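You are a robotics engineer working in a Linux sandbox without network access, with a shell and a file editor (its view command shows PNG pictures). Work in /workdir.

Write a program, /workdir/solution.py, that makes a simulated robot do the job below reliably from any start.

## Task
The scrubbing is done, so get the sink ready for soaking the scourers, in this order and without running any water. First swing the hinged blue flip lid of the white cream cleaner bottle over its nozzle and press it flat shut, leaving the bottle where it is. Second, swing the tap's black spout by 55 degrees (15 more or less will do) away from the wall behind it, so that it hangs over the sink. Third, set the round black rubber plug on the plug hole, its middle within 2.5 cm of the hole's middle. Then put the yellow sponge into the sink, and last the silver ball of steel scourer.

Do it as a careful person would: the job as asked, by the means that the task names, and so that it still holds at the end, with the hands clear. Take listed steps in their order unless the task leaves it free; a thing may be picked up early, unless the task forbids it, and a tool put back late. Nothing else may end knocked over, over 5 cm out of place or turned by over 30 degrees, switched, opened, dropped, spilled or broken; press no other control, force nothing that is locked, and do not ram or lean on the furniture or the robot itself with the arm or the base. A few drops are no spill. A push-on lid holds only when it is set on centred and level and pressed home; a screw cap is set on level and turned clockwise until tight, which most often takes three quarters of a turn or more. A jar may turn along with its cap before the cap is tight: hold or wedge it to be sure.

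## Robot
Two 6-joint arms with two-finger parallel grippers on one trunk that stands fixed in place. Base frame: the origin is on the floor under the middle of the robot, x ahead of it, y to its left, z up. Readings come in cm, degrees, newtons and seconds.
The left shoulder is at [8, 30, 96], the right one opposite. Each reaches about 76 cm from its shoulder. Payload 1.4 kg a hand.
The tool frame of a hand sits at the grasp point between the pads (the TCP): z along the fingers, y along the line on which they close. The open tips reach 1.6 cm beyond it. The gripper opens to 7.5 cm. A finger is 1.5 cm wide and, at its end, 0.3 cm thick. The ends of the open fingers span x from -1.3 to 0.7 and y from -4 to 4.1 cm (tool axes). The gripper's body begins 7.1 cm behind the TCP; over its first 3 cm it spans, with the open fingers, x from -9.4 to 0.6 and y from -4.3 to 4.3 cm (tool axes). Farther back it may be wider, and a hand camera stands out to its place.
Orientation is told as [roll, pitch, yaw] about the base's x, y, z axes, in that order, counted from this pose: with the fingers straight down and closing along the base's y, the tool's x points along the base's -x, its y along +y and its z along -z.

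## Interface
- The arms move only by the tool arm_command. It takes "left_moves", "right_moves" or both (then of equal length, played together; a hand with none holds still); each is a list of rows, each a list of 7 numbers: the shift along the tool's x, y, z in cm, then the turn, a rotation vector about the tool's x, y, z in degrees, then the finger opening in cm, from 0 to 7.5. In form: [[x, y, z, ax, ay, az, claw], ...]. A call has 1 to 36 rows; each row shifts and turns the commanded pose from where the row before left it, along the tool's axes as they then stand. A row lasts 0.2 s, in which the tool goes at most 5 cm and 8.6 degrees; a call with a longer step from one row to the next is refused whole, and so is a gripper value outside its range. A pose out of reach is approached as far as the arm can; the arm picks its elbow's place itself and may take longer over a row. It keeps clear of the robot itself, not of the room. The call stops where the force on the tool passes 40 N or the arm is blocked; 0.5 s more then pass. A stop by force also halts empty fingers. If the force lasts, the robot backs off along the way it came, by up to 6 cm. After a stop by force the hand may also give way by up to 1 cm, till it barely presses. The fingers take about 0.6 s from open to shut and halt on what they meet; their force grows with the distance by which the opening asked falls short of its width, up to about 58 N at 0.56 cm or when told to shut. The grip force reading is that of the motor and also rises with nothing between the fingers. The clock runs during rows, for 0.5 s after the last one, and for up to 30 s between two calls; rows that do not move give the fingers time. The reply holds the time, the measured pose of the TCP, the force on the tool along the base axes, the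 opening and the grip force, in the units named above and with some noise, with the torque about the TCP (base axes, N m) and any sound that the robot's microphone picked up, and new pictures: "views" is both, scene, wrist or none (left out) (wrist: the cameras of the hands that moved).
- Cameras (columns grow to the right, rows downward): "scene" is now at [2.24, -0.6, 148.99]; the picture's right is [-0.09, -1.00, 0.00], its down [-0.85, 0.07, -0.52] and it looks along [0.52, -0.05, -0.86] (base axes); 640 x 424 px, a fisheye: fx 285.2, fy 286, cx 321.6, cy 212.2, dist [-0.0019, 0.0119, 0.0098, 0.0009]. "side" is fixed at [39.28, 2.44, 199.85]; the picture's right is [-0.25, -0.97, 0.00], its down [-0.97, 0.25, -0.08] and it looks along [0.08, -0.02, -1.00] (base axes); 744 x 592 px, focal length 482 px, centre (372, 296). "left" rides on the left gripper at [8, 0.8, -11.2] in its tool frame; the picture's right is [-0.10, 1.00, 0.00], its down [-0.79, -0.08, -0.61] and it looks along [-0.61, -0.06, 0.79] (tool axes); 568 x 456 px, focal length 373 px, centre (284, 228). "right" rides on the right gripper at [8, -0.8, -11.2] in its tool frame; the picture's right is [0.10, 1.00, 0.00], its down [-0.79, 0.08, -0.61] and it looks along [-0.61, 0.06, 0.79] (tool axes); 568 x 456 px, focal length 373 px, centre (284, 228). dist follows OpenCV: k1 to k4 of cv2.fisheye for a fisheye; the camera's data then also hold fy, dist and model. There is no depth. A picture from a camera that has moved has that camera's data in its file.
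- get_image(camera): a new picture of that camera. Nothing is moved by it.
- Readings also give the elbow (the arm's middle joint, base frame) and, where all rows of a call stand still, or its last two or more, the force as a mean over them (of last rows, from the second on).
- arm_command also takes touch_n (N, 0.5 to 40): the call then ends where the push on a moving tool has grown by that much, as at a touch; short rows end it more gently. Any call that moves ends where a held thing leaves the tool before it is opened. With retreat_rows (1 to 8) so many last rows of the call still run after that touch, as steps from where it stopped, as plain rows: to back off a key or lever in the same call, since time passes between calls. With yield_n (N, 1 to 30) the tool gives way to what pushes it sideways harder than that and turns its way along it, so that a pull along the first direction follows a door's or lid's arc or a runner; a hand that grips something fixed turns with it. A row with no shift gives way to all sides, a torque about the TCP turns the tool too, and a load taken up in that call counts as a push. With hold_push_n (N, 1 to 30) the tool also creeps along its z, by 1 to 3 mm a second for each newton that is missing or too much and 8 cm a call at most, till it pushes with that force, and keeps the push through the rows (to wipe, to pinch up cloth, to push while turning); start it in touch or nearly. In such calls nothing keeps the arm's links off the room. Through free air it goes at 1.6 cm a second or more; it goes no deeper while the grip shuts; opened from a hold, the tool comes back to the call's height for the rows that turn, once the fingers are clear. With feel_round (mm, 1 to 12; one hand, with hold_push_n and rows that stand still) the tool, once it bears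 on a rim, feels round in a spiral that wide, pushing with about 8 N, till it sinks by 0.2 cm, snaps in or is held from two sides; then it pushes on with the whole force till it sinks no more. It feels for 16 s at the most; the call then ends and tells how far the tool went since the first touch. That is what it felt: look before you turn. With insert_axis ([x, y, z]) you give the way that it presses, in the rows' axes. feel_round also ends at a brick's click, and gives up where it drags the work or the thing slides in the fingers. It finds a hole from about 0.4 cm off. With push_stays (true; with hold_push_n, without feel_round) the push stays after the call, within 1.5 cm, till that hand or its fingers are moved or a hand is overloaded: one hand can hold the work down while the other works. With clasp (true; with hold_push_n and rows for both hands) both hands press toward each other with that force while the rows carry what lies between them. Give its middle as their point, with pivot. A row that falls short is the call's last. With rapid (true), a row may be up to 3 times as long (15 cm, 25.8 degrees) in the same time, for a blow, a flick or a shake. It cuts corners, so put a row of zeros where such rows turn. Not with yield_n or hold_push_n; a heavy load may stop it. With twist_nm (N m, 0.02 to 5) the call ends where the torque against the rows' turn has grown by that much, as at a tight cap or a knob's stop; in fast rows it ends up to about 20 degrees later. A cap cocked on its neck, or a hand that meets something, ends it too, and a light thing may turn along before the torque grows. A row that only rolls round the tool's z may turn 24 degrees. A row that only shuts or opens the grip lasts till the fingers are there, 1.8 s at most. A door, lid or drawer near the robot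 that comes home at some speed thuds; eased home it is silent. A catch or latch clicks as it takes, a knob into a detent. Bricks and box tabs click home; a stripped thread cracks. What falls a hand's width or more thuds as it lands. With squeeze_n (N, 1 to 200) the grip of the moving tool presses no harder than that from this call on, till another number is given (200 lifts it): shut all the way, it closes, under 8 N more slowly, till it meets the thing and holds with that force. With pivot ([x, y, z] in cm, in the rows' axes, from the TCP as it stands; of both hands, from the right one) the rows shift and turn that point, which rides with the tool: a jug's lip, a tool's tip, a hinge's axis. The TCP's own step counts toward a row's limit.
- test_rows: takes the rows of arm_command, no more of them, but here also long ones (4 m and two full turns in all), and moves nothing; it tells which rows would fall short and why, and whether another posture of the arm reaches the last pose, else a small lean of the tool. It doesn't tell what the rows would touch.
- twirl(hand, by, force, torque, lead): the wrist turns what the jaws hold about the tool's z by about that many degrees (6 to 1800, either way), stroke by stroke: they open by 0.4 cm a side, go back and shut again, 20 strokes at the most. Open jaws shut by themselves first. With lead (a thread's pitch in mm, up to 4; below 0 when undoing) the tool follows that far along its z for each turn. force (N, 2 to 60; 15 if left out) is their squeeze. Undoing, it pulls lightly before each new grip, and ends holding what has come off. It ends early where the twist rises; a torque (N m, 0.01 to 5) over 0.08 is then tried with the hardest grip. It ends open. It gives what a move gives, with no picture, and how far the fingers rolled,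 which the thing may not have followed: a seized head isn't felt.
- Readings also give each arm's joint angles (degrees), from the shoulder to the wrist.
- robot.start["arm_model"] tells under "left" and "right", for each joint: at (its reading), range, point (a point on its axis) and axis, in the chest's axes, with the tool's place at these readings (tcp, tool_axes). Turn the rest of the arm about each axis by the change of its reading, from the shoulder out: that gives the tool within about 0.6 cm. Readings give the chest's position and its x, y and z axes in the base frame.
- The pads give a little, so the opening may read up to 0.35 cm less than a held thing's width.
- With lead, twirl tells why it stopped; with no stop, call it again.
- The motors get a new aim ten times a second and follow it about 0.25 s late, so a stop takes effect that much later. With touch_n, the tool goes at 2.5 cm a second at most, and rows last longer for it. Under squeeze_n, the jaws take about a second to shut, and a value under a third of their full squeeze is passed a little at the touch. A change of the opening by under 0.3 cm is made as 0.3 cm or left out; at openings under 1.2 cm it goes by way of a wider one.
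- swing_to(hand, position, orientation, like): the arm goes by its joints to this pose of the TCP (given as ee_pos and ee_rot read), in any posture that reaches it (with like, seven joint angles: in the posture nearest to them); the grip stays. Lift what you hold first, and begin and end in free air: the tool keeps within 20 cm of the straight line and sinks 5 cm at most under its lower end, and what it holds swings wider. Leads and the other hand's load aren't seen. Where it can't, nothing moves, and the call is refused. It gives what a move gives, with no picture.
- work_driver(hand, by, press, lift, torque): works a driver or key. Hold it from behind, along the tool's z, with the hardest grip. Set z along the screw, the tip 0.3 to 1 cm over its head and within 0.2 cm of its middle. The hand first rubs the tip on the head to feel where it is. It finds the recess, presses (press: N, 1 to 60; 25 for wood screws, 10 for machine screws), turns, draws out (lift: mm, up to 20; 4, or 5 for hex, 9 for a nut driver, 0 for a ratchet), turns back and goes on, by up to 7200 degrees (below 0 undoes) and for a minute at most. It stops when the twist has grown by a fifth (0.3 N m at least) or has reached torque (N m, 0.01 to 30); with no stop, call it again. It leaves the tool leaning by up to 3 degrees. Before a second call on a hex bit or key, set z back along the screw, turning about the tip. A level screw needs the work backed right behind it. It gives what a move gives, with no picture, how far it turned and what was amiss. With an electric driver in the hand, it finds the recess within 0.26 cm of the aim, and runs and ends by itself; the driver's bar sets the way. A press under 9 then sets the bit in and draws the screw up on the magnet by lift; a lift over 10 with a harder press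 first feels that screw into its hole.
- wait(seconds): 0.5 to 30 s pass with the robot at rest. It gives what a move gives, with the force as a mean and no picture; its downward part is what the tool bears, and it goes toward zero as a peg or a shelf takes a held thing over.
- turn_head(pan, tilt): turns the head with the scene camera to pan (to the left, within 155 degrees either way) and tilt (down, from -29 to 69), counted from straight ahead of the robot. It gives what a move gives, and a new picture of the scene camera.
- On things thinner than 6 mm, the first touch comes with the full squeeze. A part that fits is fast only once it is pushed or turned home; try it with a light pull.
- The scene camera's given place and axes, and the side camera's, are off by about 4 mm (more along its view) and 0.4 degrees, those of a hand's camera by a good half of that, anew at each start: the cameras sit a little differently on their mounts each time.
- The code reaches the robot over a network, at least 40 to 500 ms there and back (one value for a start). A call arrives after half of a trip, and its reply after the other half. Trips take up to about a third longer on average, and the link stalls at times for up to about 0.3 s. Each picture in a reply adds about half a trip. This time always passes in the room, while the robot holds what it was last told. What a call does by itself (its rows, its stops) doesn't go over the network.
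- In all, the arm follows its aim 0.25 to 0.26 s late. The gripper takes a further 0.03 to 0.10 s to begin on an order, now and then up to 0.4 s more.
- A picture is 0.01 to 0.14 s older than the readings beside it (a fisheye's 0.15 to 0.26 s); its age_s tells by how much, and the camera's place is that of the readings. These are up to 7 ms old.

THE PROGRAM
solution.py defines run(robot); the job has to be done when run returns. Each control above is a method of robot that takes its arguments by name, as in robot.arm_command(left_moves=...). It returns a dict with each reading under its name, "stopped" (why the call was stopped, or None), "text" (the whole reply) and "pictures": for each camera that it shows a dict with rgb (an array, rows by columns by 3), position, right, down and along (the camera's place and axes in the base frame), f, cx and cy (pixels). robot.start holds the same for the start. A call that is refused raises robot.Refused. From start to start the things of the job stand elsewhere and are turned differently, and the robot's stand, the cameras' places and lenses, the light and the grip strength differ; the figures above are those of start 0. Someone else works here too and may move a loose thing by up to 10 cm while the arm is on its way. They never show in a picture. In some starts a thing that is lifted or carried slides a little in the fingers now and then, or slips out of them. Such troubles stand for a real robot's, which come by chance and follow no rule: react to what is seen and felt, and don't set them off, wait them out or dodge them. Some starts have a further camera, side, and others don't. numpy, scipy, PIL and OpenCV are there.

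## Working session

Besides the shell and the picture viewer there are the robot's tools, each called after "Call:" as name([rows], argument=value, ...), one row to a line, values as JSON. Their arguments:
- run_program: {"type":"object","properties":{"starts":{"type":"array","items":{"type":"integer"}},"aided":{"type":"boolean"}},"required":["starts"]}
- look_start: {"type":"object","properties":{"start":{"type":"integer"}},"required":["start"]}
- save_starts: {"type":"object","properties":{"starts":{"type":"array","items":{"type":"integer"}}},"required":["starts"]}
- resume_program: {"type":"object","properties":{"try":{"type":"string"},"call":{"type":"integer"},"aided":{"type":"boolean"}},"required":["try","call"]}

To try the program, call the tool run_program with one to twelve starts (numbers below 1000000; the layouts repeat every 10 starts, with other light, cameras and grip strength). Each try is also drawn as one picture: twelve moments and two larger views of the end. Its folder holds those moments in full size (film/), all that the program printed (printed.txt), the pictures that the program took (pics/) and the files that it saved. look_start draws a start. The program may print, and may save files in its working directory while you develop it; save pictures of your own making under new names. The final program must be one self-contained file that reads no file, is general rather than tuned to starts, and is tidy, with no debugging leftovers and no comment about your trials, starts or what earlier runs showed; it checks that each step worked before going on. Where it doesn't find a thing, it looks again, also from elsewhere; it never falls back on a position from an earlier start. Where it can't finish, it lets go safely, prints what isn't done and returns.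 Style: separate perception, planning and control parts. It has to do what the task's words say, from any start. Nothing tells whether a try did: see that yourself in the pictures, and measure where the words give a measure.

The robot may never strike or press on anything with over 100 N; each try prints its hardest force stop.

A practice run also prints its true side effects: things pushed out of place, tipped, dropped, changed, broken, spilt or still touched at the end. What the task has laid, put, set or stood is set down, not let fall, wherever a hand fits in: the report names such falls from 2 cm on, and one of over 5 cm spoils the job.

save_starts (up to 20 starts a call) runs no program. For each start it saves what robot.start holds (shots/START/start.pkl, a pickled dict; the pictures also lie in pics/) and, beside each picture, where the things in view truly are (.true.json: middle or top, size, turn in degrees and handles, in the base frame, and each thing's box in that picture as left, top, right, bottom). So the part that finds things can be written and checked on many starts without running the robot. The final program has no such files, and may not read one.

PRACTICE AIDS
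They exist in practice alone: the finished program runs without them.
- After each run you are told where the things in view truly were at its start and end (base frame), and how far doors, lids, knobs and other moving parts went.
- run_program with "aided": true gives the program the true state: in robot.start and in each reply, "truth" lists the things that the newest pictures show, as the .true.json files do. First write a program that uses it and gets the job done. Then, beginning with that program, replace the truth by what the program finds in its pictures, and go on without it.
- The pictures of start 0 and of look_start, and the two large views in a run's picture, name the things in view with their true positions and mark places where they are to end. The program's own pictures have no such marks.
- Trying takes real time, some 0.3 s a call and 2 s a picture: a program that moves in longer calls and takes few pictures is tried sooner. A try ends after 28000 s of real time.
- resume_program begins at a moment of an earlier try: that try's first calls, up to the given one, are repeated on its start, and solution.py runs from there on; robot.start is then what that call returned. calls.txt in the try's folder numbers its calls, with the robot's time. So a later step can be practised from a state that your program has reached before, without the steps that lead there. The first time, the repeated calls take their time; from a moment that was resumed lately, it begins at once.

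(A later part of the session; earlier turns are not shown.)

Call:
run_program(starts=[181,182,183,184,185,186,187,188,189,190,158])

```text
start 181: the program ran to its end; ended at 267 s after 111 calls; force stops 0; side effects: none; picture: runs/030_start181/film.png
truly, at the start (base frame, cm): cream cleaner flip lid middle [44.8, 26.5, 108.2], turned to 120.0 degrees (shut 0.0, open 150.0); tap spout middle [77.8, -12.4, 110.6], turned to 55.0 degrees (shut -100.0, open 60.0); sink plug middle [46.9, 17.3, 87.5], turned -20.0 degrees; plug hole top [56.5, -18.7, 71.8], turned -90.0 degrees; sponge middle [58.3, 13.6, 88.0]; sink top [58.8, -18.8, 72.4], turned -90.0 degrees; steel scourer middle [37.5, 14.5, 87.7]; small burner cap middle [45.5, 49.9, 86.4], turned -90.0 degrees; pan support middle [45.5, 49.9, 86.2], turned -90.0 degrees; oven knob middle [28.7, 42.5, 79.0], turned to 0.0 degrees (shut 0.0, open 240.0); cream cleaner middle [41.5, 26.5, 96.3], turned -90.0 degrees; belly pot middle [71.0, 49.9, 92.7], turned -138.0 degrees; pan support middle [71.0, 49.9, 86.2], turned -90.0 degrees; sponge cloth middle [58.1, 12.6, 86.5], its own corners [[52.5, 21.7, 86.2], [51.9, 3.8, 86.2], [52.7, 4.0, 86.6], [53.3, 21.8, 86.6]], 53% lying open; pot lid middle [71.0, 49.9, 99.5], turned -90.0 degrees; hand soap bottle middle [79.9, -32.6, 92.1], turned -90.0 degrees
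truly, at the end (base frame, cm): cream cleaner flip lid middle [41.5, 26.5, 107.0], turned to -0.0 degrees (shut 0.0, open 150.0); tap spout middle [69.3, -6.4, 110.6], turned to 0.3 degrees (shut -100.0, open 60.0); sink plug middle [56.2, -19.0, 73.7], turned -42.0 degrees; plug hole top [56.5, -18.7, 71.8], turned -90.0 degrees; sponge middle [65.7, -9.8, 73.9]; sink top [58.8, -18.8, 72.4], turned -90.0 degrees; steel scourer middle [64.7, -27.0, 74.1]; cream cleaner middle [41.5, 26.5, 96.3], turned -90.0 degrees; small burner cap middle [45.5, 49.9, 86.4], turned -90.0 degrees; pan support middle [45.5, 49.9, 86.2], turned -90.0 degrees; oven knob middle [28.7, 42.5, 79.0], turned to 0.0 degrees (shut 0.0, open 240.0); back right ring knob middle [28.7, 66.5, 79.0], turned to 0.0 degrees (shut 0.0, open 160.0); pot lid middle [71.0, 49.9, 99.5], turned -90.0 degrees; belly pot middle [71.0, 49.9, 92.7], turned -138.0 degrees; front right ring knob middle [28.7, 74.0, 79.0], turned to 0.0 degrees (shut 0.0, open 160.0); sponge cloth middle [58.3, 12.7, 86.6], its own corners [[52.9, 21.9, 86.2], [51.9, 4.1, 86.2], [52.7, 4.2, 86.6], [53.7, 22.0, 86.6]], 52% lying open
truly, parts that move: cream cleaner flip lid turns from 0 (shut) to 150 (open) degrees: 120 at the start, -0 to 120 on the way, -0 at the end; tap spout turns from -100 (shut) to 60 (open) degrees: 55 at the start, 0.2 to 55 on the way, 0.3 at the end; oven knob turns from 0 (shut) to 240 (open) degrees: 0 at the start, 0 to 0 on the way, 0 at the end; hand soap pump slides from 0 (shut) to 11 (open) mm: -0 at the start, -0 to -0 on the way, -0 at the end; right sink cupboard door turns from 0 (shut) to 88 (open) degrees: 0 at the start, 0 to 0 on the way, 0 at the end; back right ring knob turns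 from 0 (shut) to 160 (open) degrees: 0 at the start, 0 to 0 on the way, 0 at the end; front right ring knob turns from 0 (shut) to 160 (open) degrees: 0 at the start, 0 to 0 on the way, 0 at the end; tap heat knob turns from 0 (shut) to 95 (open) degrees: -0 at the start, -0 to -0 on the way, -0 at the end
All done.

start 182: the program ran to its end; ended at 268 s after 110 calls; force stops 0; side effects: none; picture: runs/030_start182/film.png
truly, at the start (base frame, cm): cream cleaner flip lid middle [49.8, 21.5, 108.2], turned to 120.0 degrees (shut 0.0, open 150.0); tap spout middle [82.8, -17.4, 110.6], turned to 55.0 degrees (shut -100.0, open 60.0); sink plug middle [44.0, 1.4, 87.5], turned -80.0 degrees; plug hole top [61.5, -23.7, 71.8], turned -90.0 degrees; sponge middle [63.3, 8.6, 88.0]; sink top [63.8, -23.8, 72.4], turned -90.0 degrees; steel scourer middle [42.5, 9.5, 87.7]; oven knob middle [33.7, 37.5, 79.0], turned to 0.0 degrees (shut 0.0, open 240.0); cream cleaner middle [46.5, 21.5, 96.3], turned -90.0 degrees; pan support middle [50.5, 44.9, 86.2], turned -90.0 degrees; back right ring knob middle [33.7, 61.5, 79.0], turned to 0.0 degrees (shut 0.0, open 160.0); sponge cloth middle [63.1, 7.6, 86.5], its own corners [[57.5, 16.7, 86.2], [56.9, -1.2, 86.2], [57.7, -1.0, 86.6], [58.3, 16.8, 86.6]], 53% lying open; front right ring knob middle [33.7, 69.0, 79.0], turned to 0.0 degrees (shut 0.0, open 160.0); right sink cupboard door middle [37.3, -29.8, 46.4], turned to 0.0 degrees (shut 0.0, open 88.0)
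truly, at the end (base frame, cm): cream cleaner flip lid middle [46.5, 21.5, 107.0], turned to -0.0 degrees (shut 0.0, open 150.0); tap spout middle [74.5, -11.8, 110.6], turned to 2.1 degrees (shut -100.0, open 60.0); sink plug middle [61.3, -23.7, 73.4], turned -79.0 degrees; plug hole top [61.5, -23.7, 71.8], turned -90.0 degrees; sponge middle [70.8, -15.0, 73.8]; sink top [63.8, -23.8, 72.4], turned -90.0 degrees; steel scourer middle [68.2, -31.8, 74.1]; cream cleaner middle [46.5, 21.5, 96.3], turned -90.0 degrees; small burner cap middle [50.5, 44.9, 86.4], turned -90.0 degrees; pan support middle [50.5, 44.9, 86.2], turned -90.0 degrees; oven knob middle [33.7, 37.5, 79.0], turned to 0.0 degrees (shut 0.0, open 240.0); back right ring knob middle [33.7, 61.5, 79.0], turned to 0.0 degrees (shut 0.0, open 160.0); front right ring knob middle [33.7, 69.0, 79.0], turned to 0.0 degrees (shut 0.0, open 160.0); pan support middle [50.5, 75.9, 86.2], turned -90.0 degrees
truly, parts that move: cream cleaner flip lid turns from 0 (shut) to 150 (open) degrees: 120 at the start, -0 to 120 on the way, -0 at the end; tap spout turns from -100 (shut) to 60 (open) degrees: 55 at the start, 2.1 to 55 on the way, 2.1 at the end; oven knob turns from 0 (shut) to 240 (open) degrees: 0 at the start, 0 to 0 on the way, 0 at the end; back right ring knob turns from 0 (shut) to 160 (open) degrees: 0 at the start, 0 to 0 on the way, 0 at the end; front right ring knob turns from 0 (shut) to 160 (open) degrees: 0 at the start, 0 to 0 on the way, 0 at the end; right sink cupboard door turns from 0 (shut) to 88 (open) degrees: 0 at the start, 0 to 0 on the way, 0 at the end; tap heat knob turns from 0 (shut) to 95 (open) degrees: -0 at the start, -0 to -0 on the way, -0 at the end; tap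 lever turns from 0 (shut) to 30 (open) degrees: 0 at the start, 0 to 0 on the way, 0 at the end
All done.

start 183: the program ran to its end; ended at 270 s after 109 calls; force stops 0; side effects: none; picture: runs/030_start183/film.png
truly, at the start (base frame, cm): cream cleaner flip lid middle [49.8, 16.5, 108.2], turned to 120.0 degrees (shut 0.0, open 150.0); tap spout middle [82.8, -22.4, 110.6], turned to 55.0 degrees (shut -100.0, open 60.0); sink plug middle [47.3, -2.0, 87.5], turned 106.0 degrees; plug hole top [61.5, -28.8, 71.8], turned -90.0 degrees; sponge middle [63.3, 3.6, 88.0]; sink top [63.8, -28.8, 72.4], turned -90.0 degrees; steel scourer middle [42.5, 4.5, 87.7]; oven knob middle [33.7, 32.5, 79.0], turned to 0.0 degrees (shut 0.0, open 240.0); small burner cap middle [50.5, 39.9, 86.4], turned -90.0 degrees; pan support middle [50.5, 39.9, 86.2], turned -90.0 degrees; cream cleaner middle [46.5, 16.5, 96.3], turned -90.0 degrees; back right ring knob middle [33.7, 56.5, 79.0], turned to 0.0 degrees (shut 0.0, open 160.0); front right ring knob middle [33.7, 64.0, 79.0], turned to 0.0 degrees (shut 0.0, open 160.0); sponge cloth middle [63.1, 2.6, 86.5], its own corners [[57.5, 11.7, 86.2], [56.9, -6.2, 86.2], [57.7, -6.0, 86.6], [58.3, 11.8, 86.6]], 53% lying open; pan support middle [76.0, 39.9, 86.2], turned -90.0 degrees; belly pot middle [76.0, 39.9, 92.7], turned -138.0 degrees
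truly, at the end (base frame, cm): cream cleaner flip lid middle [46.5, 16.5, 107.0], turned to -0.0 degrees (shut 0.0, open 150.0); tap spout middle [74.4, -16.6, 110.6], turned to 1.2 degrees (shut -100.0, open 60.0); sink plug middle [61.4, -28.6, 73.3], turned 103.0 degrees; plug hole top [61.5, -28.8, 71.8], turned -90.0 degrees; sponge middle [71.4, -19.4, 73.9]; sink top [63.8, -28.8, 72.4], turned -90.0 degrees; steel scourer middle [67.2, -36.6, 74.1]; small burner cap middle [50.5, 39.9, 86.4], turned -90.0 degrees; pan support middle [50.5, 39.9, 86.2], turned -90.0 degrees; oven knob middle [33.7, 32.5, 79.0], turned to 0.0 degrees (shut 0.0, open 240.0); cream cleaner middle [46.5, 16.5, 96.3], turned -90.0 degrees; back right ring knob middle [33.7, 56.5, 79.0], turned to 0.0 degrees (shut 0.0, open 160.0); front right ring knob middle [33.7, 64.0, 79.0], turned to 0.0 degrees (shut 0.0, open 160.0); large burner cap middle [50.5, 70.9, 86.4], turned -90.0 degrees; pan support middle [50.5, 70.9, 86.2], turned -90.0 degrees; front left ring knob middle [33.7, 71.5, 79.0], turned to 0.0 degrees (shut 0.0, open 160.0)
truly, parts that move: cream cleaner flip lid turns from 0 (shut) to 150 (open) degrees: 120 at the start, -0 to 120 on the way, -0 at the end; tap spout turns from -100 (shut) to 60 (open) degrees: 55 at the start, 1.2 to 55 on the way, 1.2 at the end; oven knob turns from 0 (shut) to 240 (open) degrees: 0 at the start, 0 to 0 on the way, 0 at the end; back right ring knob turns from 0 (shut) to 160 (open) degrees: 0 at the start, 0 to 0 on the way, 0 at the end; front right ring knob turns from 0 (shut) to 160 (open) degrees: 0 at the start, 0 to 0 on the way, 0 at the end; front left ring knob turns from 0 (shut) to 160 (open) degrees: 0 at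 the start, 0 to 0 on the way, 0 at the end; tap heat knob turns from 0 (shut) to 95 (open) degrees: -0 at the start, -0 to -0 on the way, -0 at the end; hand soap pump slides from 0 (shut) to 11 (open) mm: -0 at the start, -0 to -0 on the way, -0 at the end
All done.

start 184: the program ran to its end; ended at 265 s after 110 calls; force stops 0; side effects: none; picture: runs/030_start184/film.png
truly, at the start (base frame, cm): cream cleaner flip lid middle [44.8, 21.5, 108.2], turned to 120.0 degrees (shut 0.0, open 150.0); tap spout middle [77.8, -17.4, 110.6], turned to 55.0 degrees (shut -100.0, open 60.0); sink plug middle [48.1, 9.7, 87.5], turned 92.0 degrees; plug hole top [56.5, -23.7, 71.8], turned -90.0 degrees; sponge middle [58.3, 8.6, 88.0]; sink top [58.8, -23.8, 72.4], turned -90.0 degrees; steel scourer middle [37.5, 9.5, 87.7]; cream cleaner middle [41.5, 21.5, 96.3], turned -90.0 degrees; pan support middle [45.5, 44.9, 86.2], turned -90.0 degrees; oven knob middle [28.7, 37.5, 79.0], turned to 0.0 degrees (shut 0.0, open 240.0); sponge cloth middle [58.1, 7.6, 86.5], its own corners [[52.5, 16.7, 86.2], [51.9, -1.2, 86.2], [52.7, -1.0, 86.6], [53.3, 16.8, 86.6]], 53% lying open; pan support middle [71.0, 44.9, 86.2], turned -90.0 degrees; belly pot middle [71.0, 44.9, 92.7], turned -138.0 degrees; back right ring knob middle [28.7, 61.5, 79.0], turned to 0.0 degrees (shut 0.0, open 160.0); cutlery holder middle [84.1, 10.4, 92.7], turned -93.0 degrees; hand soap bottle middle [79.9, -37.6, 92.1], turned -90.0 degrees
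truly, at the end (base frame, cm): cream cleaner flip lid middle [41.5, 21.5, 107.0], turned to -0.0 degrees (shut 0.0, open 150.0); tap spout middle [69.4, -11.7, 110.6], turned to 1.6 degrees (shut -100.0, open 60.0); sink plug middle [56.3, -23.8, 73.3], turned 104.0 degrees; plug hole top [56.5, -23.7, 71.8], turned -90.0 degrees; sponge middle [67.3, -14.4, 74.0]; sink top [58.8, -23.8, 72.4], turned -90.0 degrees; steel scourer middle [64.1, -31.9, 74.1]; small burner cap middle [45.5, 44.9, 86.4], turned -90.0 degrees; cream cleaner middle [41.5, 21.5, 96.3], turned -90.0 degrees; pan support middle [45.5, 44.9, 86.2], turned -90.0 degrees; oven knob middle [28.7, 37.5, 79.0], turned to 0.0 degrees (shut 0.0, open 240.0); front right ring knob middle [28.7, 69.0, 79.0], turned to 0.0 degrees (shut 0.0, open 160.0); pot lid middle [71.0, 44.9, 99.5], turned -90.0 degrees; belly pot middle [71.0, 44.9, 92.7], turned -138.0 degrees; pan support middle [45.5, 75.9, 86.2], turned -90.0 degrees; pan support middle [71.0, 44.9, 86.2], turned -90.0 degrees
truly, parts that move: cream cleaner flip lid turns from 0 (shut) to 150 (open) degrees: 120 at the start, -0 to 120 on the way, -0 at the end; tap spout turns from -100 (shut) to 60 (open) degrees: 55 at the start, 1.6 to 55 on the way, 1.6 at the end; oven knob turns from 0 (shut) to 240 (open) degrees: 0 at the start, 0 to 0 on the way, 0 at the end; back right ring knob turns from 0 (shut) to 160 (open) degrees: 0 at the start, 0 to 0 on the way, 0 at the end; front right ring knob turns from 0 (shut) to 160 (open) degrees: 0 at the start, 0 to 0 on the way, 0 at the end; tap lever turns from 0 (shut) to 30 (open) degrees: 0 at the start, 0 to 0 on the way, 0 at the end; hand soap pump slides from 0 (shut) to 11 (open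) mm: -0 at the start, -0 to -0 on the way, -0 at the end; tap heat knob turns from 0 (shut) to 95 (open) degrees: -0 at the start, -0 to -0 on the way, -0 at the end
All done.

start 185: the program ran to its end; ended at 299 s after 111 calls; force stops 0; side effects: none; picture: runs/030_start185/film.png
truly, at the start (base frame, cm): cream cleaner flip lid middle [49.8, 16.5, 108.2], turned to 120.0 degrees (shut 0.0, open 150.0); tap spout middle [82.8, -22.4, 110.6], turned to 55.0 degrees (shut -100.0, open 60.0); sink plug middle [52.0, 0.7, 87.5], turned -143.0 degrees; plug hole top [61.5, -28.8, 71.8], turned -90.0 degrees; sponge middle [63.3, 3.6, 88.0]; sink top [63.8, -28.8, 72.4], turned -90.0 degrees; steel scourer middle [42.5, 4.5, 87.7]; oven knob middle [33.7, 32.5, 79.0], turned to 0.0 degrees (shut 0.0, open 240.0); cream cleaner middle [46.5, 16.5, 96.3], turned -90.0 degrees; small burner cap middle [50.5, 39.9, 86.4], turned -90.0 degrees; pan support middle [50.5, 39.9, 86.2], turned -90.0 degrees; back right ring knob middle [33.7, 56.5, 79.0], turned to 0.0 degrees (shut 0.0, open 160.0); front right ring knob middle [33.7, 64.0, 79.0], turned to 0.0 degrees (shut 0.0, open 160.0); sponge cloth middle [63.1, 2.6, 86.5], its own corners [[57.5, 11.7, 86.2], [56.9, -6.2, 86.2], [57.7, -6.0, 86.6], [58.3, 11.8, 86.6]], 53% lying open; right sink cupboard door middle [37.3, -34.8, 46.4], turned to 0.0 degrees (shut 0.0, open 88.0); tap lever middle [79.9, -15.3, 96.1], turned to 0.0 degrees (shut 0.0, open 30.0)
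truly, at the end (base frame, cm): cream cleaner flip lid middle [46.5, 16.5, 107.0], turned to -0.0 degrees (shut 0.0, open 150.0); tap spout middle [74.7, -17.1, 110.6], turned to 3.9 degrees (shut -100.0, open 60.0); sink plug middle [61.6, -28.9, 73.3], turned -131.0 degrees; plug hole top [61.5, -28.8, 71.8], turned -90.0 degrees; sponge middle [70.7, -20.1, 73.8]; sink top [63.8, -28.8, 72.4], turned -90.0 degrees; steel scourer middle [67.3, -37.5, 74.1]; small burner cap middle [50.5, 39.9, 86.4], turned -90.0 degrees; pan support middle [50.5, 39.9, 86.2], turned -90.0 degrees; oven knob middle [33.7, 32.5, 79.0], turned to 0.0 degrees (shut 0.0, open 240.0); cream cleaner middle [46.5, 16.5, 96.3], turned -90.0 degrees; back right ring knob middle [33.7, 56.5, 79.0], turned to 0.0 degrees (shut 0.0, open 160.0); front right ring knob middle [33.7, 64.0, 79.0], turned to 0.0 degrees (shut 0.0, open 160.0); large burner cap middle [50.5, 70.9, 86.4], turned -90.0 degrees; pan support middle [50.5, 70.9, 86.2], turned -90.0 degrees; front left ring knob middle [33.7, 71.5, 79.0], turned to 0.0 degrees (shut 0.0, open 160.0)
truly, parts that move: cream cleaner flip lid turns from 0 (shut) to 150 (open) degrees: 120 at the start, -0 to 120 on the way, -0 at the end; tap spout turns from -100 (shut) to 60 (open) degrees: 55 at the start, 3.9 to 55 on the way, 3.9 at the end; oven knob turns from 0 (shut) to 240 (open) degrees: 0 at the start, 0 to 0 on the way, 0 at the end; back right ring knob turns from 0 (shut) to 160 (open) degrees: 0 at the start, 0 to 0 on the way, 0 at the end; front right ring knob turns from 0 (shut) to 160 (open) degrees: 0 at the start, 0 to 0 on the way, 0 at the end; right sink cupboard door turns from 0 (shut) to 88 (open) degrees: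 0 at the start, 0 to 0 on the way, 0 at the end; tap lever turns from 0 (shut) to 30 (open) degrees: 0 at the start, 0 to 0 on the way, 0 at the end; front left ring knob turns from 0 (shut) to 160 (open) degrees: 0 at the start, 0 to 0 on the way, 0 at the end
All done.

start 186: the program ran to its end; ended at 266 s after 109 calls; force stops 0; side effects: none; picture: runs/030_start186/film.png
truly, at the start (base frame, cm): cream cleaner flip lid middle [44.8, 26.5, 108.2], turned to 120.0 degrees (shut 0.0, open 150.0); tap spout middle [77.8, -12.4, 110.6], turned to 55.0 degrees (shut -100.0, open 60.0); sink plug middle [47.2, 17.8, 87.5], turned -99.0 degrees; plug hole top [56.5, -18.7, 71.8], turned -90.0 degrees; sponge middle [58.3, 13.6, 88.0]; sink top [58.8, -18.8, 72.4], turned -90.0 degrees; steel scourer middle [37.5, 14.5, 87.7]; oven knob middle [28.7, 42.5, 79.0], turned to 0.0 degrees (shut 0.0, open 240.0); cream cleaner middle [41.5, 26.5, 96.3], turned -90.0 degrees; small burner cap middle [45.5, 49.9, 86.4], turned -90.0 degrees; pan support middle [45.5, 49.9, 86.2], turned -90.0 degrees; back right ring knob middle [28.7, 66.5, 79.0], turned to 0.0 degrees (shut 0.0, open 160.0); front right ring knob middle [28.7, 74.0, 79.0], turned to 0.0 degrees (shut 0.0, open 160.0); hand soap bottle middle [79.9, -32.6, 92.1], turned -90.0 degrees; hand soap pump middle [79.8, -32.3, 99.9], slid to -0.0 (shut 0.0, open 1.1); right sink cupboard door middle [32.3, -24.8, 46.4], turned to 0.0 degrees (shut 0.0, open 88.0)
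truly, at the end (base frame, cm): cream cleaner flip lid middle [41.5, 26.5, 107.0], turned to -0.0 degrees (shut 0.0, open 150.0); tap spout middle [69.5, -6.8, 110.6], turned to 2.5 degrees (shut -100.0, open 60.0); sink plug middle [56.2, -18.8, 73.6], turned -118.0 degrees; plug hole top [56.5, -18.7, 71.8], turned -90.0 degrees; sponge middle [66.3, -10.0, 73.9]; sink top [58.8, -18.8, 72.4], turned -90.0 degrees; steel scourer middle [63.5, -26.8, 74.1]; cream cleaner middle [41.5, 26.5, 96.3], turned -90.0 degrees; small burner cap middle [45.5, 49.9, 86.4], turned -90.0 degrees; pan support middle [45.5, 49.9, 86.2], turned -90.0 degrees; oven knob middle [28.7, 42.5, 79.0], turned to 0.0 degrees (shut 0.0, open 240.0); back right ring knob middle [28.7, 66.5, 79.0], turned to 0.0 degrees (shut 0.0, open 160.0); pot lid middle [71.0, 49.9, 99.5], turned -90.0 degrees; front right ring knob middle [28.7, 74.0, 79.0], turned to 0.0 degrees (shut 0.0, open 160.0); belly pot middle [71.0, 49.9, 92.7], turned -138.0 degrees
truly, parts that move: cream cleaner flip lid turns from 0 (shut) to 150 (open) degrees: 120 at the start, -0 to 120 on the way, -0 at the end; tap spout turns from -100 (shut) to 60 (open) degrees: 55 at the start, 2.5 to 55 on the way, 2.5 at the end; oven knob turns from 0 (shut) to 240 (open) degrees: 0 at the start, 0 to 0 on the way, 0 at the end; back right ring knob turns from 0 (shut) to 160 (open) degrees: 0 at the start, 0 to 0 on the way, 0 at the end; front right ring knob turns from 0 (shut) to 160 (open) degrees: 0 at the start, 0 to 0 on the way, 0 at the end; hand soap pump slides from 0 (shut) to 11 (open) mm: -0 at the start, -0 to -0 on the way, -0 at the end; right sink cupboard door turns from 0 (shut) to 88 (open) degrees: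 0 at the start, 0 to 0 on the way, 0 at the end; tap heat knob turns from 0 (shut) to 95 (open) degrees: -0 at the start, -0 to -0 on the way, -0 at the end
All done.

start 187: the program ran to its end; ended at 307 s after 110 calls; force stops 0; side effects: none; picture: runs/030_start187/film.png
truly, at the start (base frame, cm): cream cleaner flip lid middle [44.8, 21.5, 108.2], turned to 120.0 degrees (shut 0.0, open 150.0); tap spout middle [77.8, -17.4, 110.6], turned to 55.0 degrees (shut -100.0, open 60.0); sink plug middle [39.7, 1.8, 87.5], turned 8.0 degrees; plug hole top [56.5, -23.7, 71.8], turned -90.0 degrees; sponge middle [58.3, 8.6, 88.0]; sink top [58.8, -23.8, 72.4], turned -90.0 degrees; steel scourer middle [37.5, 9.5, 87.7]; cream cleaner middle [41.5, 21.5, 96.3], turned -90.0 degrees; small burner cap middle [45.5, 44.9, 86.4], turned -90.0 degrees; pan support middle [45.5, 44.9, 86.2], turned -90.0 degrees; sponge cloth middle [58.1, 7.6, 86.5], its own corners [[52.5, 16.7, 86.2], [51.9, -1.2, 86.2], [52.7, -1.0, 86.6], [53.3, 16.8, 86.6]], 53% lying open; oven knob middle [28.7, 37.5, 79.0], turned to 0.0 degrees (shut 0.0, open 240.0); belly pot middle [71.0, 44.9, 92.7], turned -138.0 degrees; pan support middle [71.0, 44.9, 86.2], turned -90.0 degrees; pot lid middle [71.0, 44.9, 99.5], turned -90.0 degrees; back right ring knob middle [28.7, 61.5, 79.0], turned to 0.0 degrees (shut 0.0, open 160.0)
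truly, at the end (base frame, cm): cream cleaner flip lid middle [41.5, 21.5, 107.0], turned to -0.0 degrees (shut 0.0, open 150.0); tap spout middle [69.4, -11.6, 110.6], turned to 1.5 degrees (shut -100.0, open 60.0); sink plug middle [56.5, -23.7, 73.3], turned -14.0 degrees; plug hole top [56.5, -23.7, 71.8], turned -90.0 degrees; sponge middle [66.7, -14.2, 74.0]; sink top [58.8, -23.8, 72.4], turned -90.0 degrees; steel scourer middle [63.6, -31.8, 74.1]; small burner cap middle [45.5, 44.9, 86.4], turned -90.0 degrees; cream cleaner middle [41.5, 21.5, 96.3], turned -90.0 degrees; pan support middle [45.5, 44.9, 86.2], turned -90.0 degrees; oven knob middle [28.7, 37.5, 79.0], turned to 0.0 degrees (shut 0.0, open 240.0); back right ring knob middle [28.7, 61.5, 79.0], turned to 0.0 degrees (shut 0.0, open 160.0); front right ring knob middle [28.7, 69.0, 79.0], turned to 0.0 degrees (shut 0.0, open 160.0); pot lid middle [71.0, 44.9, 99.5], turned -90.0 degrees; large burner cap middle [45.5, 75.9, 86.4], turned -90.0 degrees; belly pot middle [71.0, 44.9, 92.7], turned -138.0 degrees
truly, parts that move: cream cleaner flip lid turns from 0 (shut) to 150 (open) degrees: 120 at the start, -0 to 120 on the way, -0 at the end; tap spout turns from -100 (shut) to 60 (open) degrees: 55 at the start, 1.5 to 55 on the way, 1.5 at the end; oven knob turns from 0 (shut) to 240 (open) degrees: 0 at the start, 0 to 0 on the way, 0 at the end; back right ring knob turns from 0 (shut) to 160 (open) degrees: 0 at the start, 0 to 0 on the way, 0 at the end; front right ring knob turns from 0 (shut) to 160 (open) degrees: 0 at the start, 0 to 0 on the way, 0 at the end; tap lever turns from 0 (shut) to 30 (open) degrees: 0 at the start, 0 to 0 on the way, 0 at the end; tap heat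 knob turns from 0 (shut) to 95 (open) degrees: -0 at the start, -0 to -0 on the way, -0 at the end; hand soap pump slides from 0 (shut) to 11 (open) mm: -0 at the start, -0 to -0 on the way, -0 at the end
All done.

start 188: the program ran to its end; ended at 277 s after 109 calls; force stops 0; side effects: none; picture: runs/030_start188/film.png
truly, at the start (base frame, cm): cream cleaner flip lid middle [49.8, 16.5, 108.2], turned to 120.0 degrees (shut 0.0, open 150.0); tap spout middle [82.8, -22.4, 110.6], turned to 55.0 degrees (shut -100.0, open 60.0); sink plug middle [50.9, 0.4, 87.5], turned -23.0 degrees; plug hole top [61.5, -28.8, 71.8], turned -90.0 degrees; sponge middle [63.3, 3.6, 88.0]; sink top [63.8, -28.8, 72.4], turned -90.0 degrees; steel scourer middle [42.5, 4.5, 87.7]; oven knob middle [33.7, 32.5, 79.0], turned to 0.0 degrees (shut 0.0, open 240.0); cream cleaner middle [46.5, 16.5, 96.3], turned -90.0 degrees; small burner cap middle [50.5, 39.9, 86.4], turned -90.0 degrees; pan support middle [50.5, 39.9, 86.2], turned -90.0 degrees; back right ring knob middle [33.7, 56.5, 79.0], turned to 0.0 degrees (shut 0.0, open 160.0); sponge cloth middle [63.1, 2.6, 86.5], its own corners [[57.5, 11.7, 86.2], [56.9, -6.2, 86.2], [57.7, -6.0, 86.6], [58.3, 11.8, 86.6]], 53% lying open; right sink cupboard door middle [37.3, -34.8, 46.4], turned to 0.0 degrees (shut 0.0, open 88.0); tap lever middle [79.9, -15.3, 96.1], turned to 0.0 degrees (shut 0.0, open 30.0); tap heat knob middle [79.7, -11.0, 92.6], turned to -0.0 degrees (shut 0.0, open 95.0)
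truly, at the end (base frame, cm): cream cleaner flip lid middle [46.5, 16.5, 107.0], turned to -0.0 degrees (shut 0.0, open 150.0); tap spout middle [74.8, -17.3, 110.6], turned to 5.2 degrees (shut -100.0, open 60.0); sink plug middle [61.1, -29.0, 73.7], turned -3.0 degrees; plug hole top [61.5, -28.8, 71.8], turned -90.0 degrees; sponge middle [70.8, -22.3, 73.5]; sink top [63.8, -28.8, 72.4], turned -90.0 degrees; steel scourer middle [68.5, -37.5, 74.1]; small burner cap middle [50.5, 39.9, 86.4], turned -90.0 degrees; pan support middle [50.5, 39.9, 86.2], turned -90.0 degrees; oven knob middle [33.7, 32.5, 79.0], turned to 0.0 degrees (shut 0.0, open 240.0); cream cleaner middle [46.5, 16.5, 96.3], turned -90.0 degrees; back right ring knob middle [33.7, 56.5, 79.0], turned to 0.0 degrees (shut 0.0, open 160.0); front right ring knob middle [33.7, 64.0, 79.0], turned to 0.0 degrees (shut 0.0, open 160.0); large burner cap middle [50.5, 70.9, 86.4], turned -90.0 degrees; pan support middle [50.5, 70.9, 86.2], turned -90.0 degrees; front left ring knob middle [33.7, 71.5, 79.0], turned to 0.0 degrees (shut 0.0, open 160.0)
truly, parts that move: cream cleaner flip lid turns from 0 (shut) to 150 (open) degrees: 120 at the start, -0 to 120 on the way, -0 at the end; tap spout turns from -100 (shut) to 60 (open) degrees: 55 at the start, 5.2 to 55 on the way, 5.2 at the end; oven knob turns from 0 (shut) to 240 (open) degrees: 0 at the start, 0 to 0 on the way, 0 at the end; back right ring knob turns from 0 (shut) to 160 (open) degrees: 0 at the start, 0 to 0 on the way, 0 at the end; right sink cupboard door turns from 0 (shut) to 88 (open) degrees: 0 at the start, 0 to 0 on the way, 0 at the end; tap lever turns from 0 (shut) to 30 (open) degrees: 0 at the start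, 0 to 0 on the way, 0 at the end; tap heat knob turns from 0 (shut) to 95 (open) degrees: -0 at the start, -0 to -0 on the way, -0 at the end; front right ring knob turns from 0 (shut) to 160 (open) degrees: 0 at the start, 0 to 0 on the way, 0 at the end
All done.

start 189: the program ran to its end; ended at 353 s after 127 calls; force stops 0; side effects: none; picture: runs/030_start189/film.png
truly, at the start (base frame, cm): cream cleaner flip lid middle [49.8, 26.5, 108.2], turned to 120.0 degrees (shut 0.0, open 150.0); tap spout middle [82.8, -12.4, 110.6], turned to 55.0 degrees (shut -100.0, open 60.0); sink plug middle [48.6, 9.3, 87.5], turned -105.0 degrees; plug hole top [61.5, -18.7, 71.8], turned -90.0 degrees; sponge middle [63.3, 13.6, 88.0]; sink top [63.8, -18.8, 72.4], turned -90.0 degrees; steel scourer middle [42.5, 14.5, 87.7]; oven knob middle [33.7, 42.5, 79.0], turned to 0.0 degrees (shut 0.0, open 240.0); small burner cap middle [50.5, 49.9, 86.4], turned -90.0 degrees; pan support middle [50.5, 49.9, 86.2], turned -90.0 degrees; cream cleaner middle [46.5, 26.5, 96.3], turned -90.0 degrees; front right ring knob middle [33.7, 74.0, 79.0], turned to 0.0 degrees (shut 0.0, open 160.0); sponge cloth middle [63.1, 12.6, 86.5], its own corners [[57.5, 21.7, 86.2], [56.9, 3.8, 86.2], [57.7, 4.0, 86.6], [58.3, 21.8, 86.6]], 53% lying open; belly pot middle [76.0, 49.9, 92.7], turned -138.0 degrees; pan support middle [76.0, 49.9, 86.2], turned -90.0 degrees; pot lid middle [76.0, 49.9, 99.5], turned -90.0 degrees
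truly, at the end (base frame, cm): cream cleaner flip lid middle [46.5, 26.5, 107.0], turned to -0.0 degrees (shut 0.0, open 150.0); tap spout middle [74.5, -6.9, 110.6], turned to 2.7 degrees (shut -100.0, open 60.0); sink plug middle [61.2, -19.0, 73.7], turned -107.0 degrees; plug hole top [61.5, -18.7, 71.8], turned -90.0 degrees; sponge middle [70.9, -10.4, 73.8]; sink top [63.8, -18.8, 72.4], turned -90.0 degrees; steel scourer middle [67.0, -27.3, 74.1]; cream cleaner middle [46.5, 26.5, 96.3], turned -90.0 degrees; oven knob middle [33.7, 42.5, 79.0], turned to 0.0 degrees (shut 0.0, open 240.0); small burner cap middle [50.5, 49.9, 86.4], turned -90.0 degrees; pan support middle [50.5, 49.9, 86.2], turned -90.0 degrees; back right ring knob middle [33.7, 66.5, 79.0], turned to 0.0 degrees (shut 0.0, open 160.0); front right ring knob middle [33.7, 74.0, 79.0], turned to 0.0 degrees (shut 0.0, open 160.0)
truly, parts that move: cream cleaner flip lid turns from 0 (shut) to 150 (open) degrees: 120 at the start, -0 to 120 on the way, -0 at the end; tap spout turns from -100 (shut) to 60 (open) degrees: 55 at the start, 2.7 to 55 on the way, 2.7 at the end; oven knob turns from 0 (shut) to 240 (open) degrees: 0 at the start, 0 to 0 on the way, 0 at the end; front right ring knob turns from 0 (shut) to 160 (open) degrees: 0 at the start, 0 to 0 on the way, 0 at the end; right sink cupboard door turns from 0 (shut) to 88 (open) degrees: 0 at the start, 0 to 0 on the way, 0 at the end; back right ring knob turns from 0 (shut) to 160 (open) degrees: 0 at the start, 0 to 0 on the way, 0 at the end; tap heat knob turns from 0 (shut) to 95 (open) degrees: -0 at the start, -0 to -0 on the way, -0 at the end; tap lever turns from 0 (shut) to 30 (open) degrees: 0 at the start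, 0 to 0 on the way, 0 at the end
Starting the step anew: the sponge had to be brought nearer to the right hand
All done.

start 190: the program ran to its end; ended at 290 s after 116 calls; force stops 0; side effects: none; picture: runs/030_start190/film.png
truly, at the start (base frame, cm): cream cleaner flip lid middle [44.8, 21.5, 108.2], turned to 120.0 degrees (shut 0.0, open 150.0); tap spout middle [77.8, -17.4, 110.6], turned to 55.0 degrees (shut -100.0, open 60.0); sink plug middle [40.7, 0.8, 87.5], turned -100.0 degrees; plug hole top [56.5, -23.7, 71.8], turned -90.0 degrees; sponge middle [58.3, 8.6, 88.0]; sink top [58.8, -23.8, 72.4], turned -90.0 degrees; steel scourer middle [37.5, 9.5, 87.7]; cream cleaner middle [41.5, 21.5, 96.3], turned -90.0 degrees; pan support middle [45.5, 44.9, 86.2], turned -90.0 degrees; sponge cloth middle [58.1, 7.6, 86.5], its own corners [[52.5, 16.7, 86.2], [51.9, -1.2, 86.2], [52.7, -1.0, 86.6], [53.3, 16.8, 86.6]], 53% lying open; oven knob middle [28.7, 37.5, 79.0], turned to 0.0 degrees (shut 0.0, open 240.0); belly pot middle [71.0, 44.9, 92.7], turned -138.0 degrees; pan support middle [71.0, 44.9, 86.2], turned -90.0 degrees; pot lid middle [71.0, 44.9, 99.5], turned -90.0 degrees; back right ring knob middle [28.7, 61.5, 79.0], turned to 0.0 degrees (shut 0.0, open 160.0); cutlery holder middle [84.1, 10.4, 92.7], turned -93.0 degrees
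truly, at the end (base frame, cm): cream cleaner flip lid middle [41.5, 21.5, 107.0], turned to -0.0 degrees (shut 0.0, open 150.0); tap spout middle [69.3, -11.4, 110.6], turned to -0.2 degrees (shut -100.0, open 60.0); sink plug middle [56.4, -23.6, 73.3], turned -126.0 degrees; plug hole top [56.5, -23.7, 71.8], turned -90.0 degrees; sponge middle [66.7, -14.9, 73.9]; sink top [58.8, -23.8, 72.4], turned -90.0 degrees; steel scourer middle [62.8, -31.9, 74.1]; small burner cap middle [45.5, 44.9, 86.4], turned -90.0 degrees; pan support middle [45.5, 44.9, 86.2], turned -90.0 degrees; cream cleaner middle [41.5, 21.5, 96.3], turned -90.0 degrees; oven knob middle [28.7, 37.5, 79.0], turned to 0.0 degrees (shut 0.0, open 240.0); front right ring knob middle [28.7, 69.0, 79.0], turned to 0.0 degrees (shut 0.0, open 160.0); pot lid middle [71.0, 44.9, 99.5], turned -90.0 degrees; belly pot middle [71.0, 44.9, 92.7], turned -138.0 degrees; pan support middle [45.5, 75.9, 86.2], turned -90.0 degrees; pan support middle [71.0, 44.9, 86.2], turned -90.0 degrees
truly, parts that move: cream cleaner flip lid turns from 0 (shut) to 150 (open) degrees: 120 at the start, -0 to 120 on the way, -0 at the end; tap spout turns from -100 (shut) to 60 (open) degrees: 55 at the start, -0.2 to 55 on the way, -0.2 at the end; oven knob turns from 0 (shut) to 240 (open) degrees: 0 at the start, 0 to 0 on the way, 0 at the end; back right ring knob turns from 0 (shut) to 160 (open) degrees: 0 at the start, 0 to 0 on the way, 0 at the end; front right ring knob turns from 0 (shut) to 160 (open) degrees: 0 at the start, 0 to 0 on the way, 0 at the end; tap lever turns from 0 (shut) to 30 (open) degrees: 0 at the start, 0 to 0 on the way, 0 at the end; tap heat knob turns from 0 (shut) to 95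 (open) degrees: -0 at the start, -0 to -0 on the way, -0 at the end; hand soap pump slides from 0 (shut) to 11 (open) mm: -0 at the start, -0 to -0 on the way, -0 at the end
Starting the step anew: the hand's camera doesn't show the plug where it was
All done.

start 158: the program ran to its end; ended at 284 s after 109 calls; force stops 0; side effects: none; picture: runs/030_start158/film.png
truly, at the start (base frame, cm): cream cleaner flip lid middle [49.8, 16.5, 108.2], turned to 120.0 degrees (shut 0.0, open 150.0); tap spout middle [82.8, -22.4, 110.6], turned to 55.0 degrees (shut -100.0, open 60.0); sink plug middle [50.9, 0.4, 87.5], turned -23.0 degrees; plug hole top [61.5, -28.8, 71.8], turned -90.0 degrees; sponge middle [63.3, 3.6, 88.0]; sink top [63.8, -28.8, 72.4], turned -90.0 degrees; steel scourer middle [42.5, 4.5, 87.7]; oven knob middle [33.7, 32.5, 79.0], turned to 0.0 degrees (shut 0.0, open 240.0); pan support middle [50.5, 39.9, 86.2], turned -90.0 degrees; cream cleaner middle [46.5, 16.5, 96.3], turned -90.0 degrees; sponge cloth middle [63.1, 2.6, 86.5], its own corners [[57.5, 11.7, 86.2], [56.9, -6.2, 86.2], [57.7, -6.0, 86.6], [58.3, 11.8, 86.6]], 53% lying open; pan support middle [76.0, 39.9, 86.2], turned -90.0 degrees; belly pot middle [76.0, 39.9, 92.7], turned -138.0 degrees; pot lid middle [76.0, 39.9, 99.5], turned -90.0 degrees; right sink cupboard door middle [37.3, -34.8, 46.4], turned to 0.0 degrees (shut 0.0, open 88.0); tap lever middle [79.9, -15.3, 96.1], turned to 0.0 degrees (shut 0.0, open 30.0)
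truly, at the end (base frame, cm): cream cleaner flip lid middle [46.5, 16.5, 107.0], turned to -0.0 degrees (shut 0.0, open 150.0); tap spout middle [74.6, -17.0, 110.6], turned to 3.8 degrees (shut -100.0, open 60.0); sink plug middle [61.2, -28.9, 73.6], turned -5.0 degrees; plug hole top [61.5, -28.8, 71.8], turned -90.0 degrees; sponge middle [70.3, -19.9, 73.8]; sink top [63.8, -28.8, 72.4], turned -90.0 degrees; steel scourer middle [69.1, -37.2, 74.1]; small burner cap middle [50.5, 39.9, 86.4], turned -90.0 degrees; pan support middle [50.5, 39.9, 86.2], turned -90.0 degrees; oven knob middle [33.7, 32.5, 79.0], turned to 0.0 degrees (shut 0.0, open 240.0); cream cleaner middle [46.5, 16.5, 96.3], turned -90.0 degrees; back right ring knob middle [33.7, 56.5, 79.0], turned to 0.0 degrees (shut 0.0, open 160.0); front right ring knob middle [33.7, 64.0, 79.0], turned to 0.0 degrees (shut 0.0, open 160.0); large burner cap middle [50.5, 70.9, 86.4], turned -90.0 degrees; pan support middle [50.5, 70.9, 86.2], turned -90.0 degrees; front left ring knob middle [33.7, 71.5, 79.0], turned to 0.0 degrees (shut 0.0, open 160.0)
truly, parts that move: cream cleaner flip lid turns from 0 (shut) to 150 (open) degrees: 120 at the start, -0 to 120 on the way, -0 at the end; tap spout turns from -100 (shut) to 60 (open) degrees: 55 at the start, 3.8 to 55 on the way, 3.8 at the end; oven knob turns from 0 (shut) to 240 (open) degrees: 0 at the start, 0 to 0 on the way, 0 at the end; right sink cupboard door turns from 0 (shut) to 88 (open) degrees: 0 at the start, 0 to 0 on the way, 0 at the end; tap lever turns from 0 (shut) to 30 (open) degrees: 0 at the start, 0 to 0 on the way, 0 at the end; tap heat knob turns from 0 (shut) to 95 (open) degrees: -0 at the start, -0 to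 -0 on the way, -0 at the end; back right ring knob turns from 0 (shut) to 160 (open) degrees: 0 at the start, 0 to 0 on the way, 0 at the end; front right ring knob turns from 0 (shut) to 160 (open) degrees: 0 at the start, 0 to 0 on the way, 0 at the end
All done.
```

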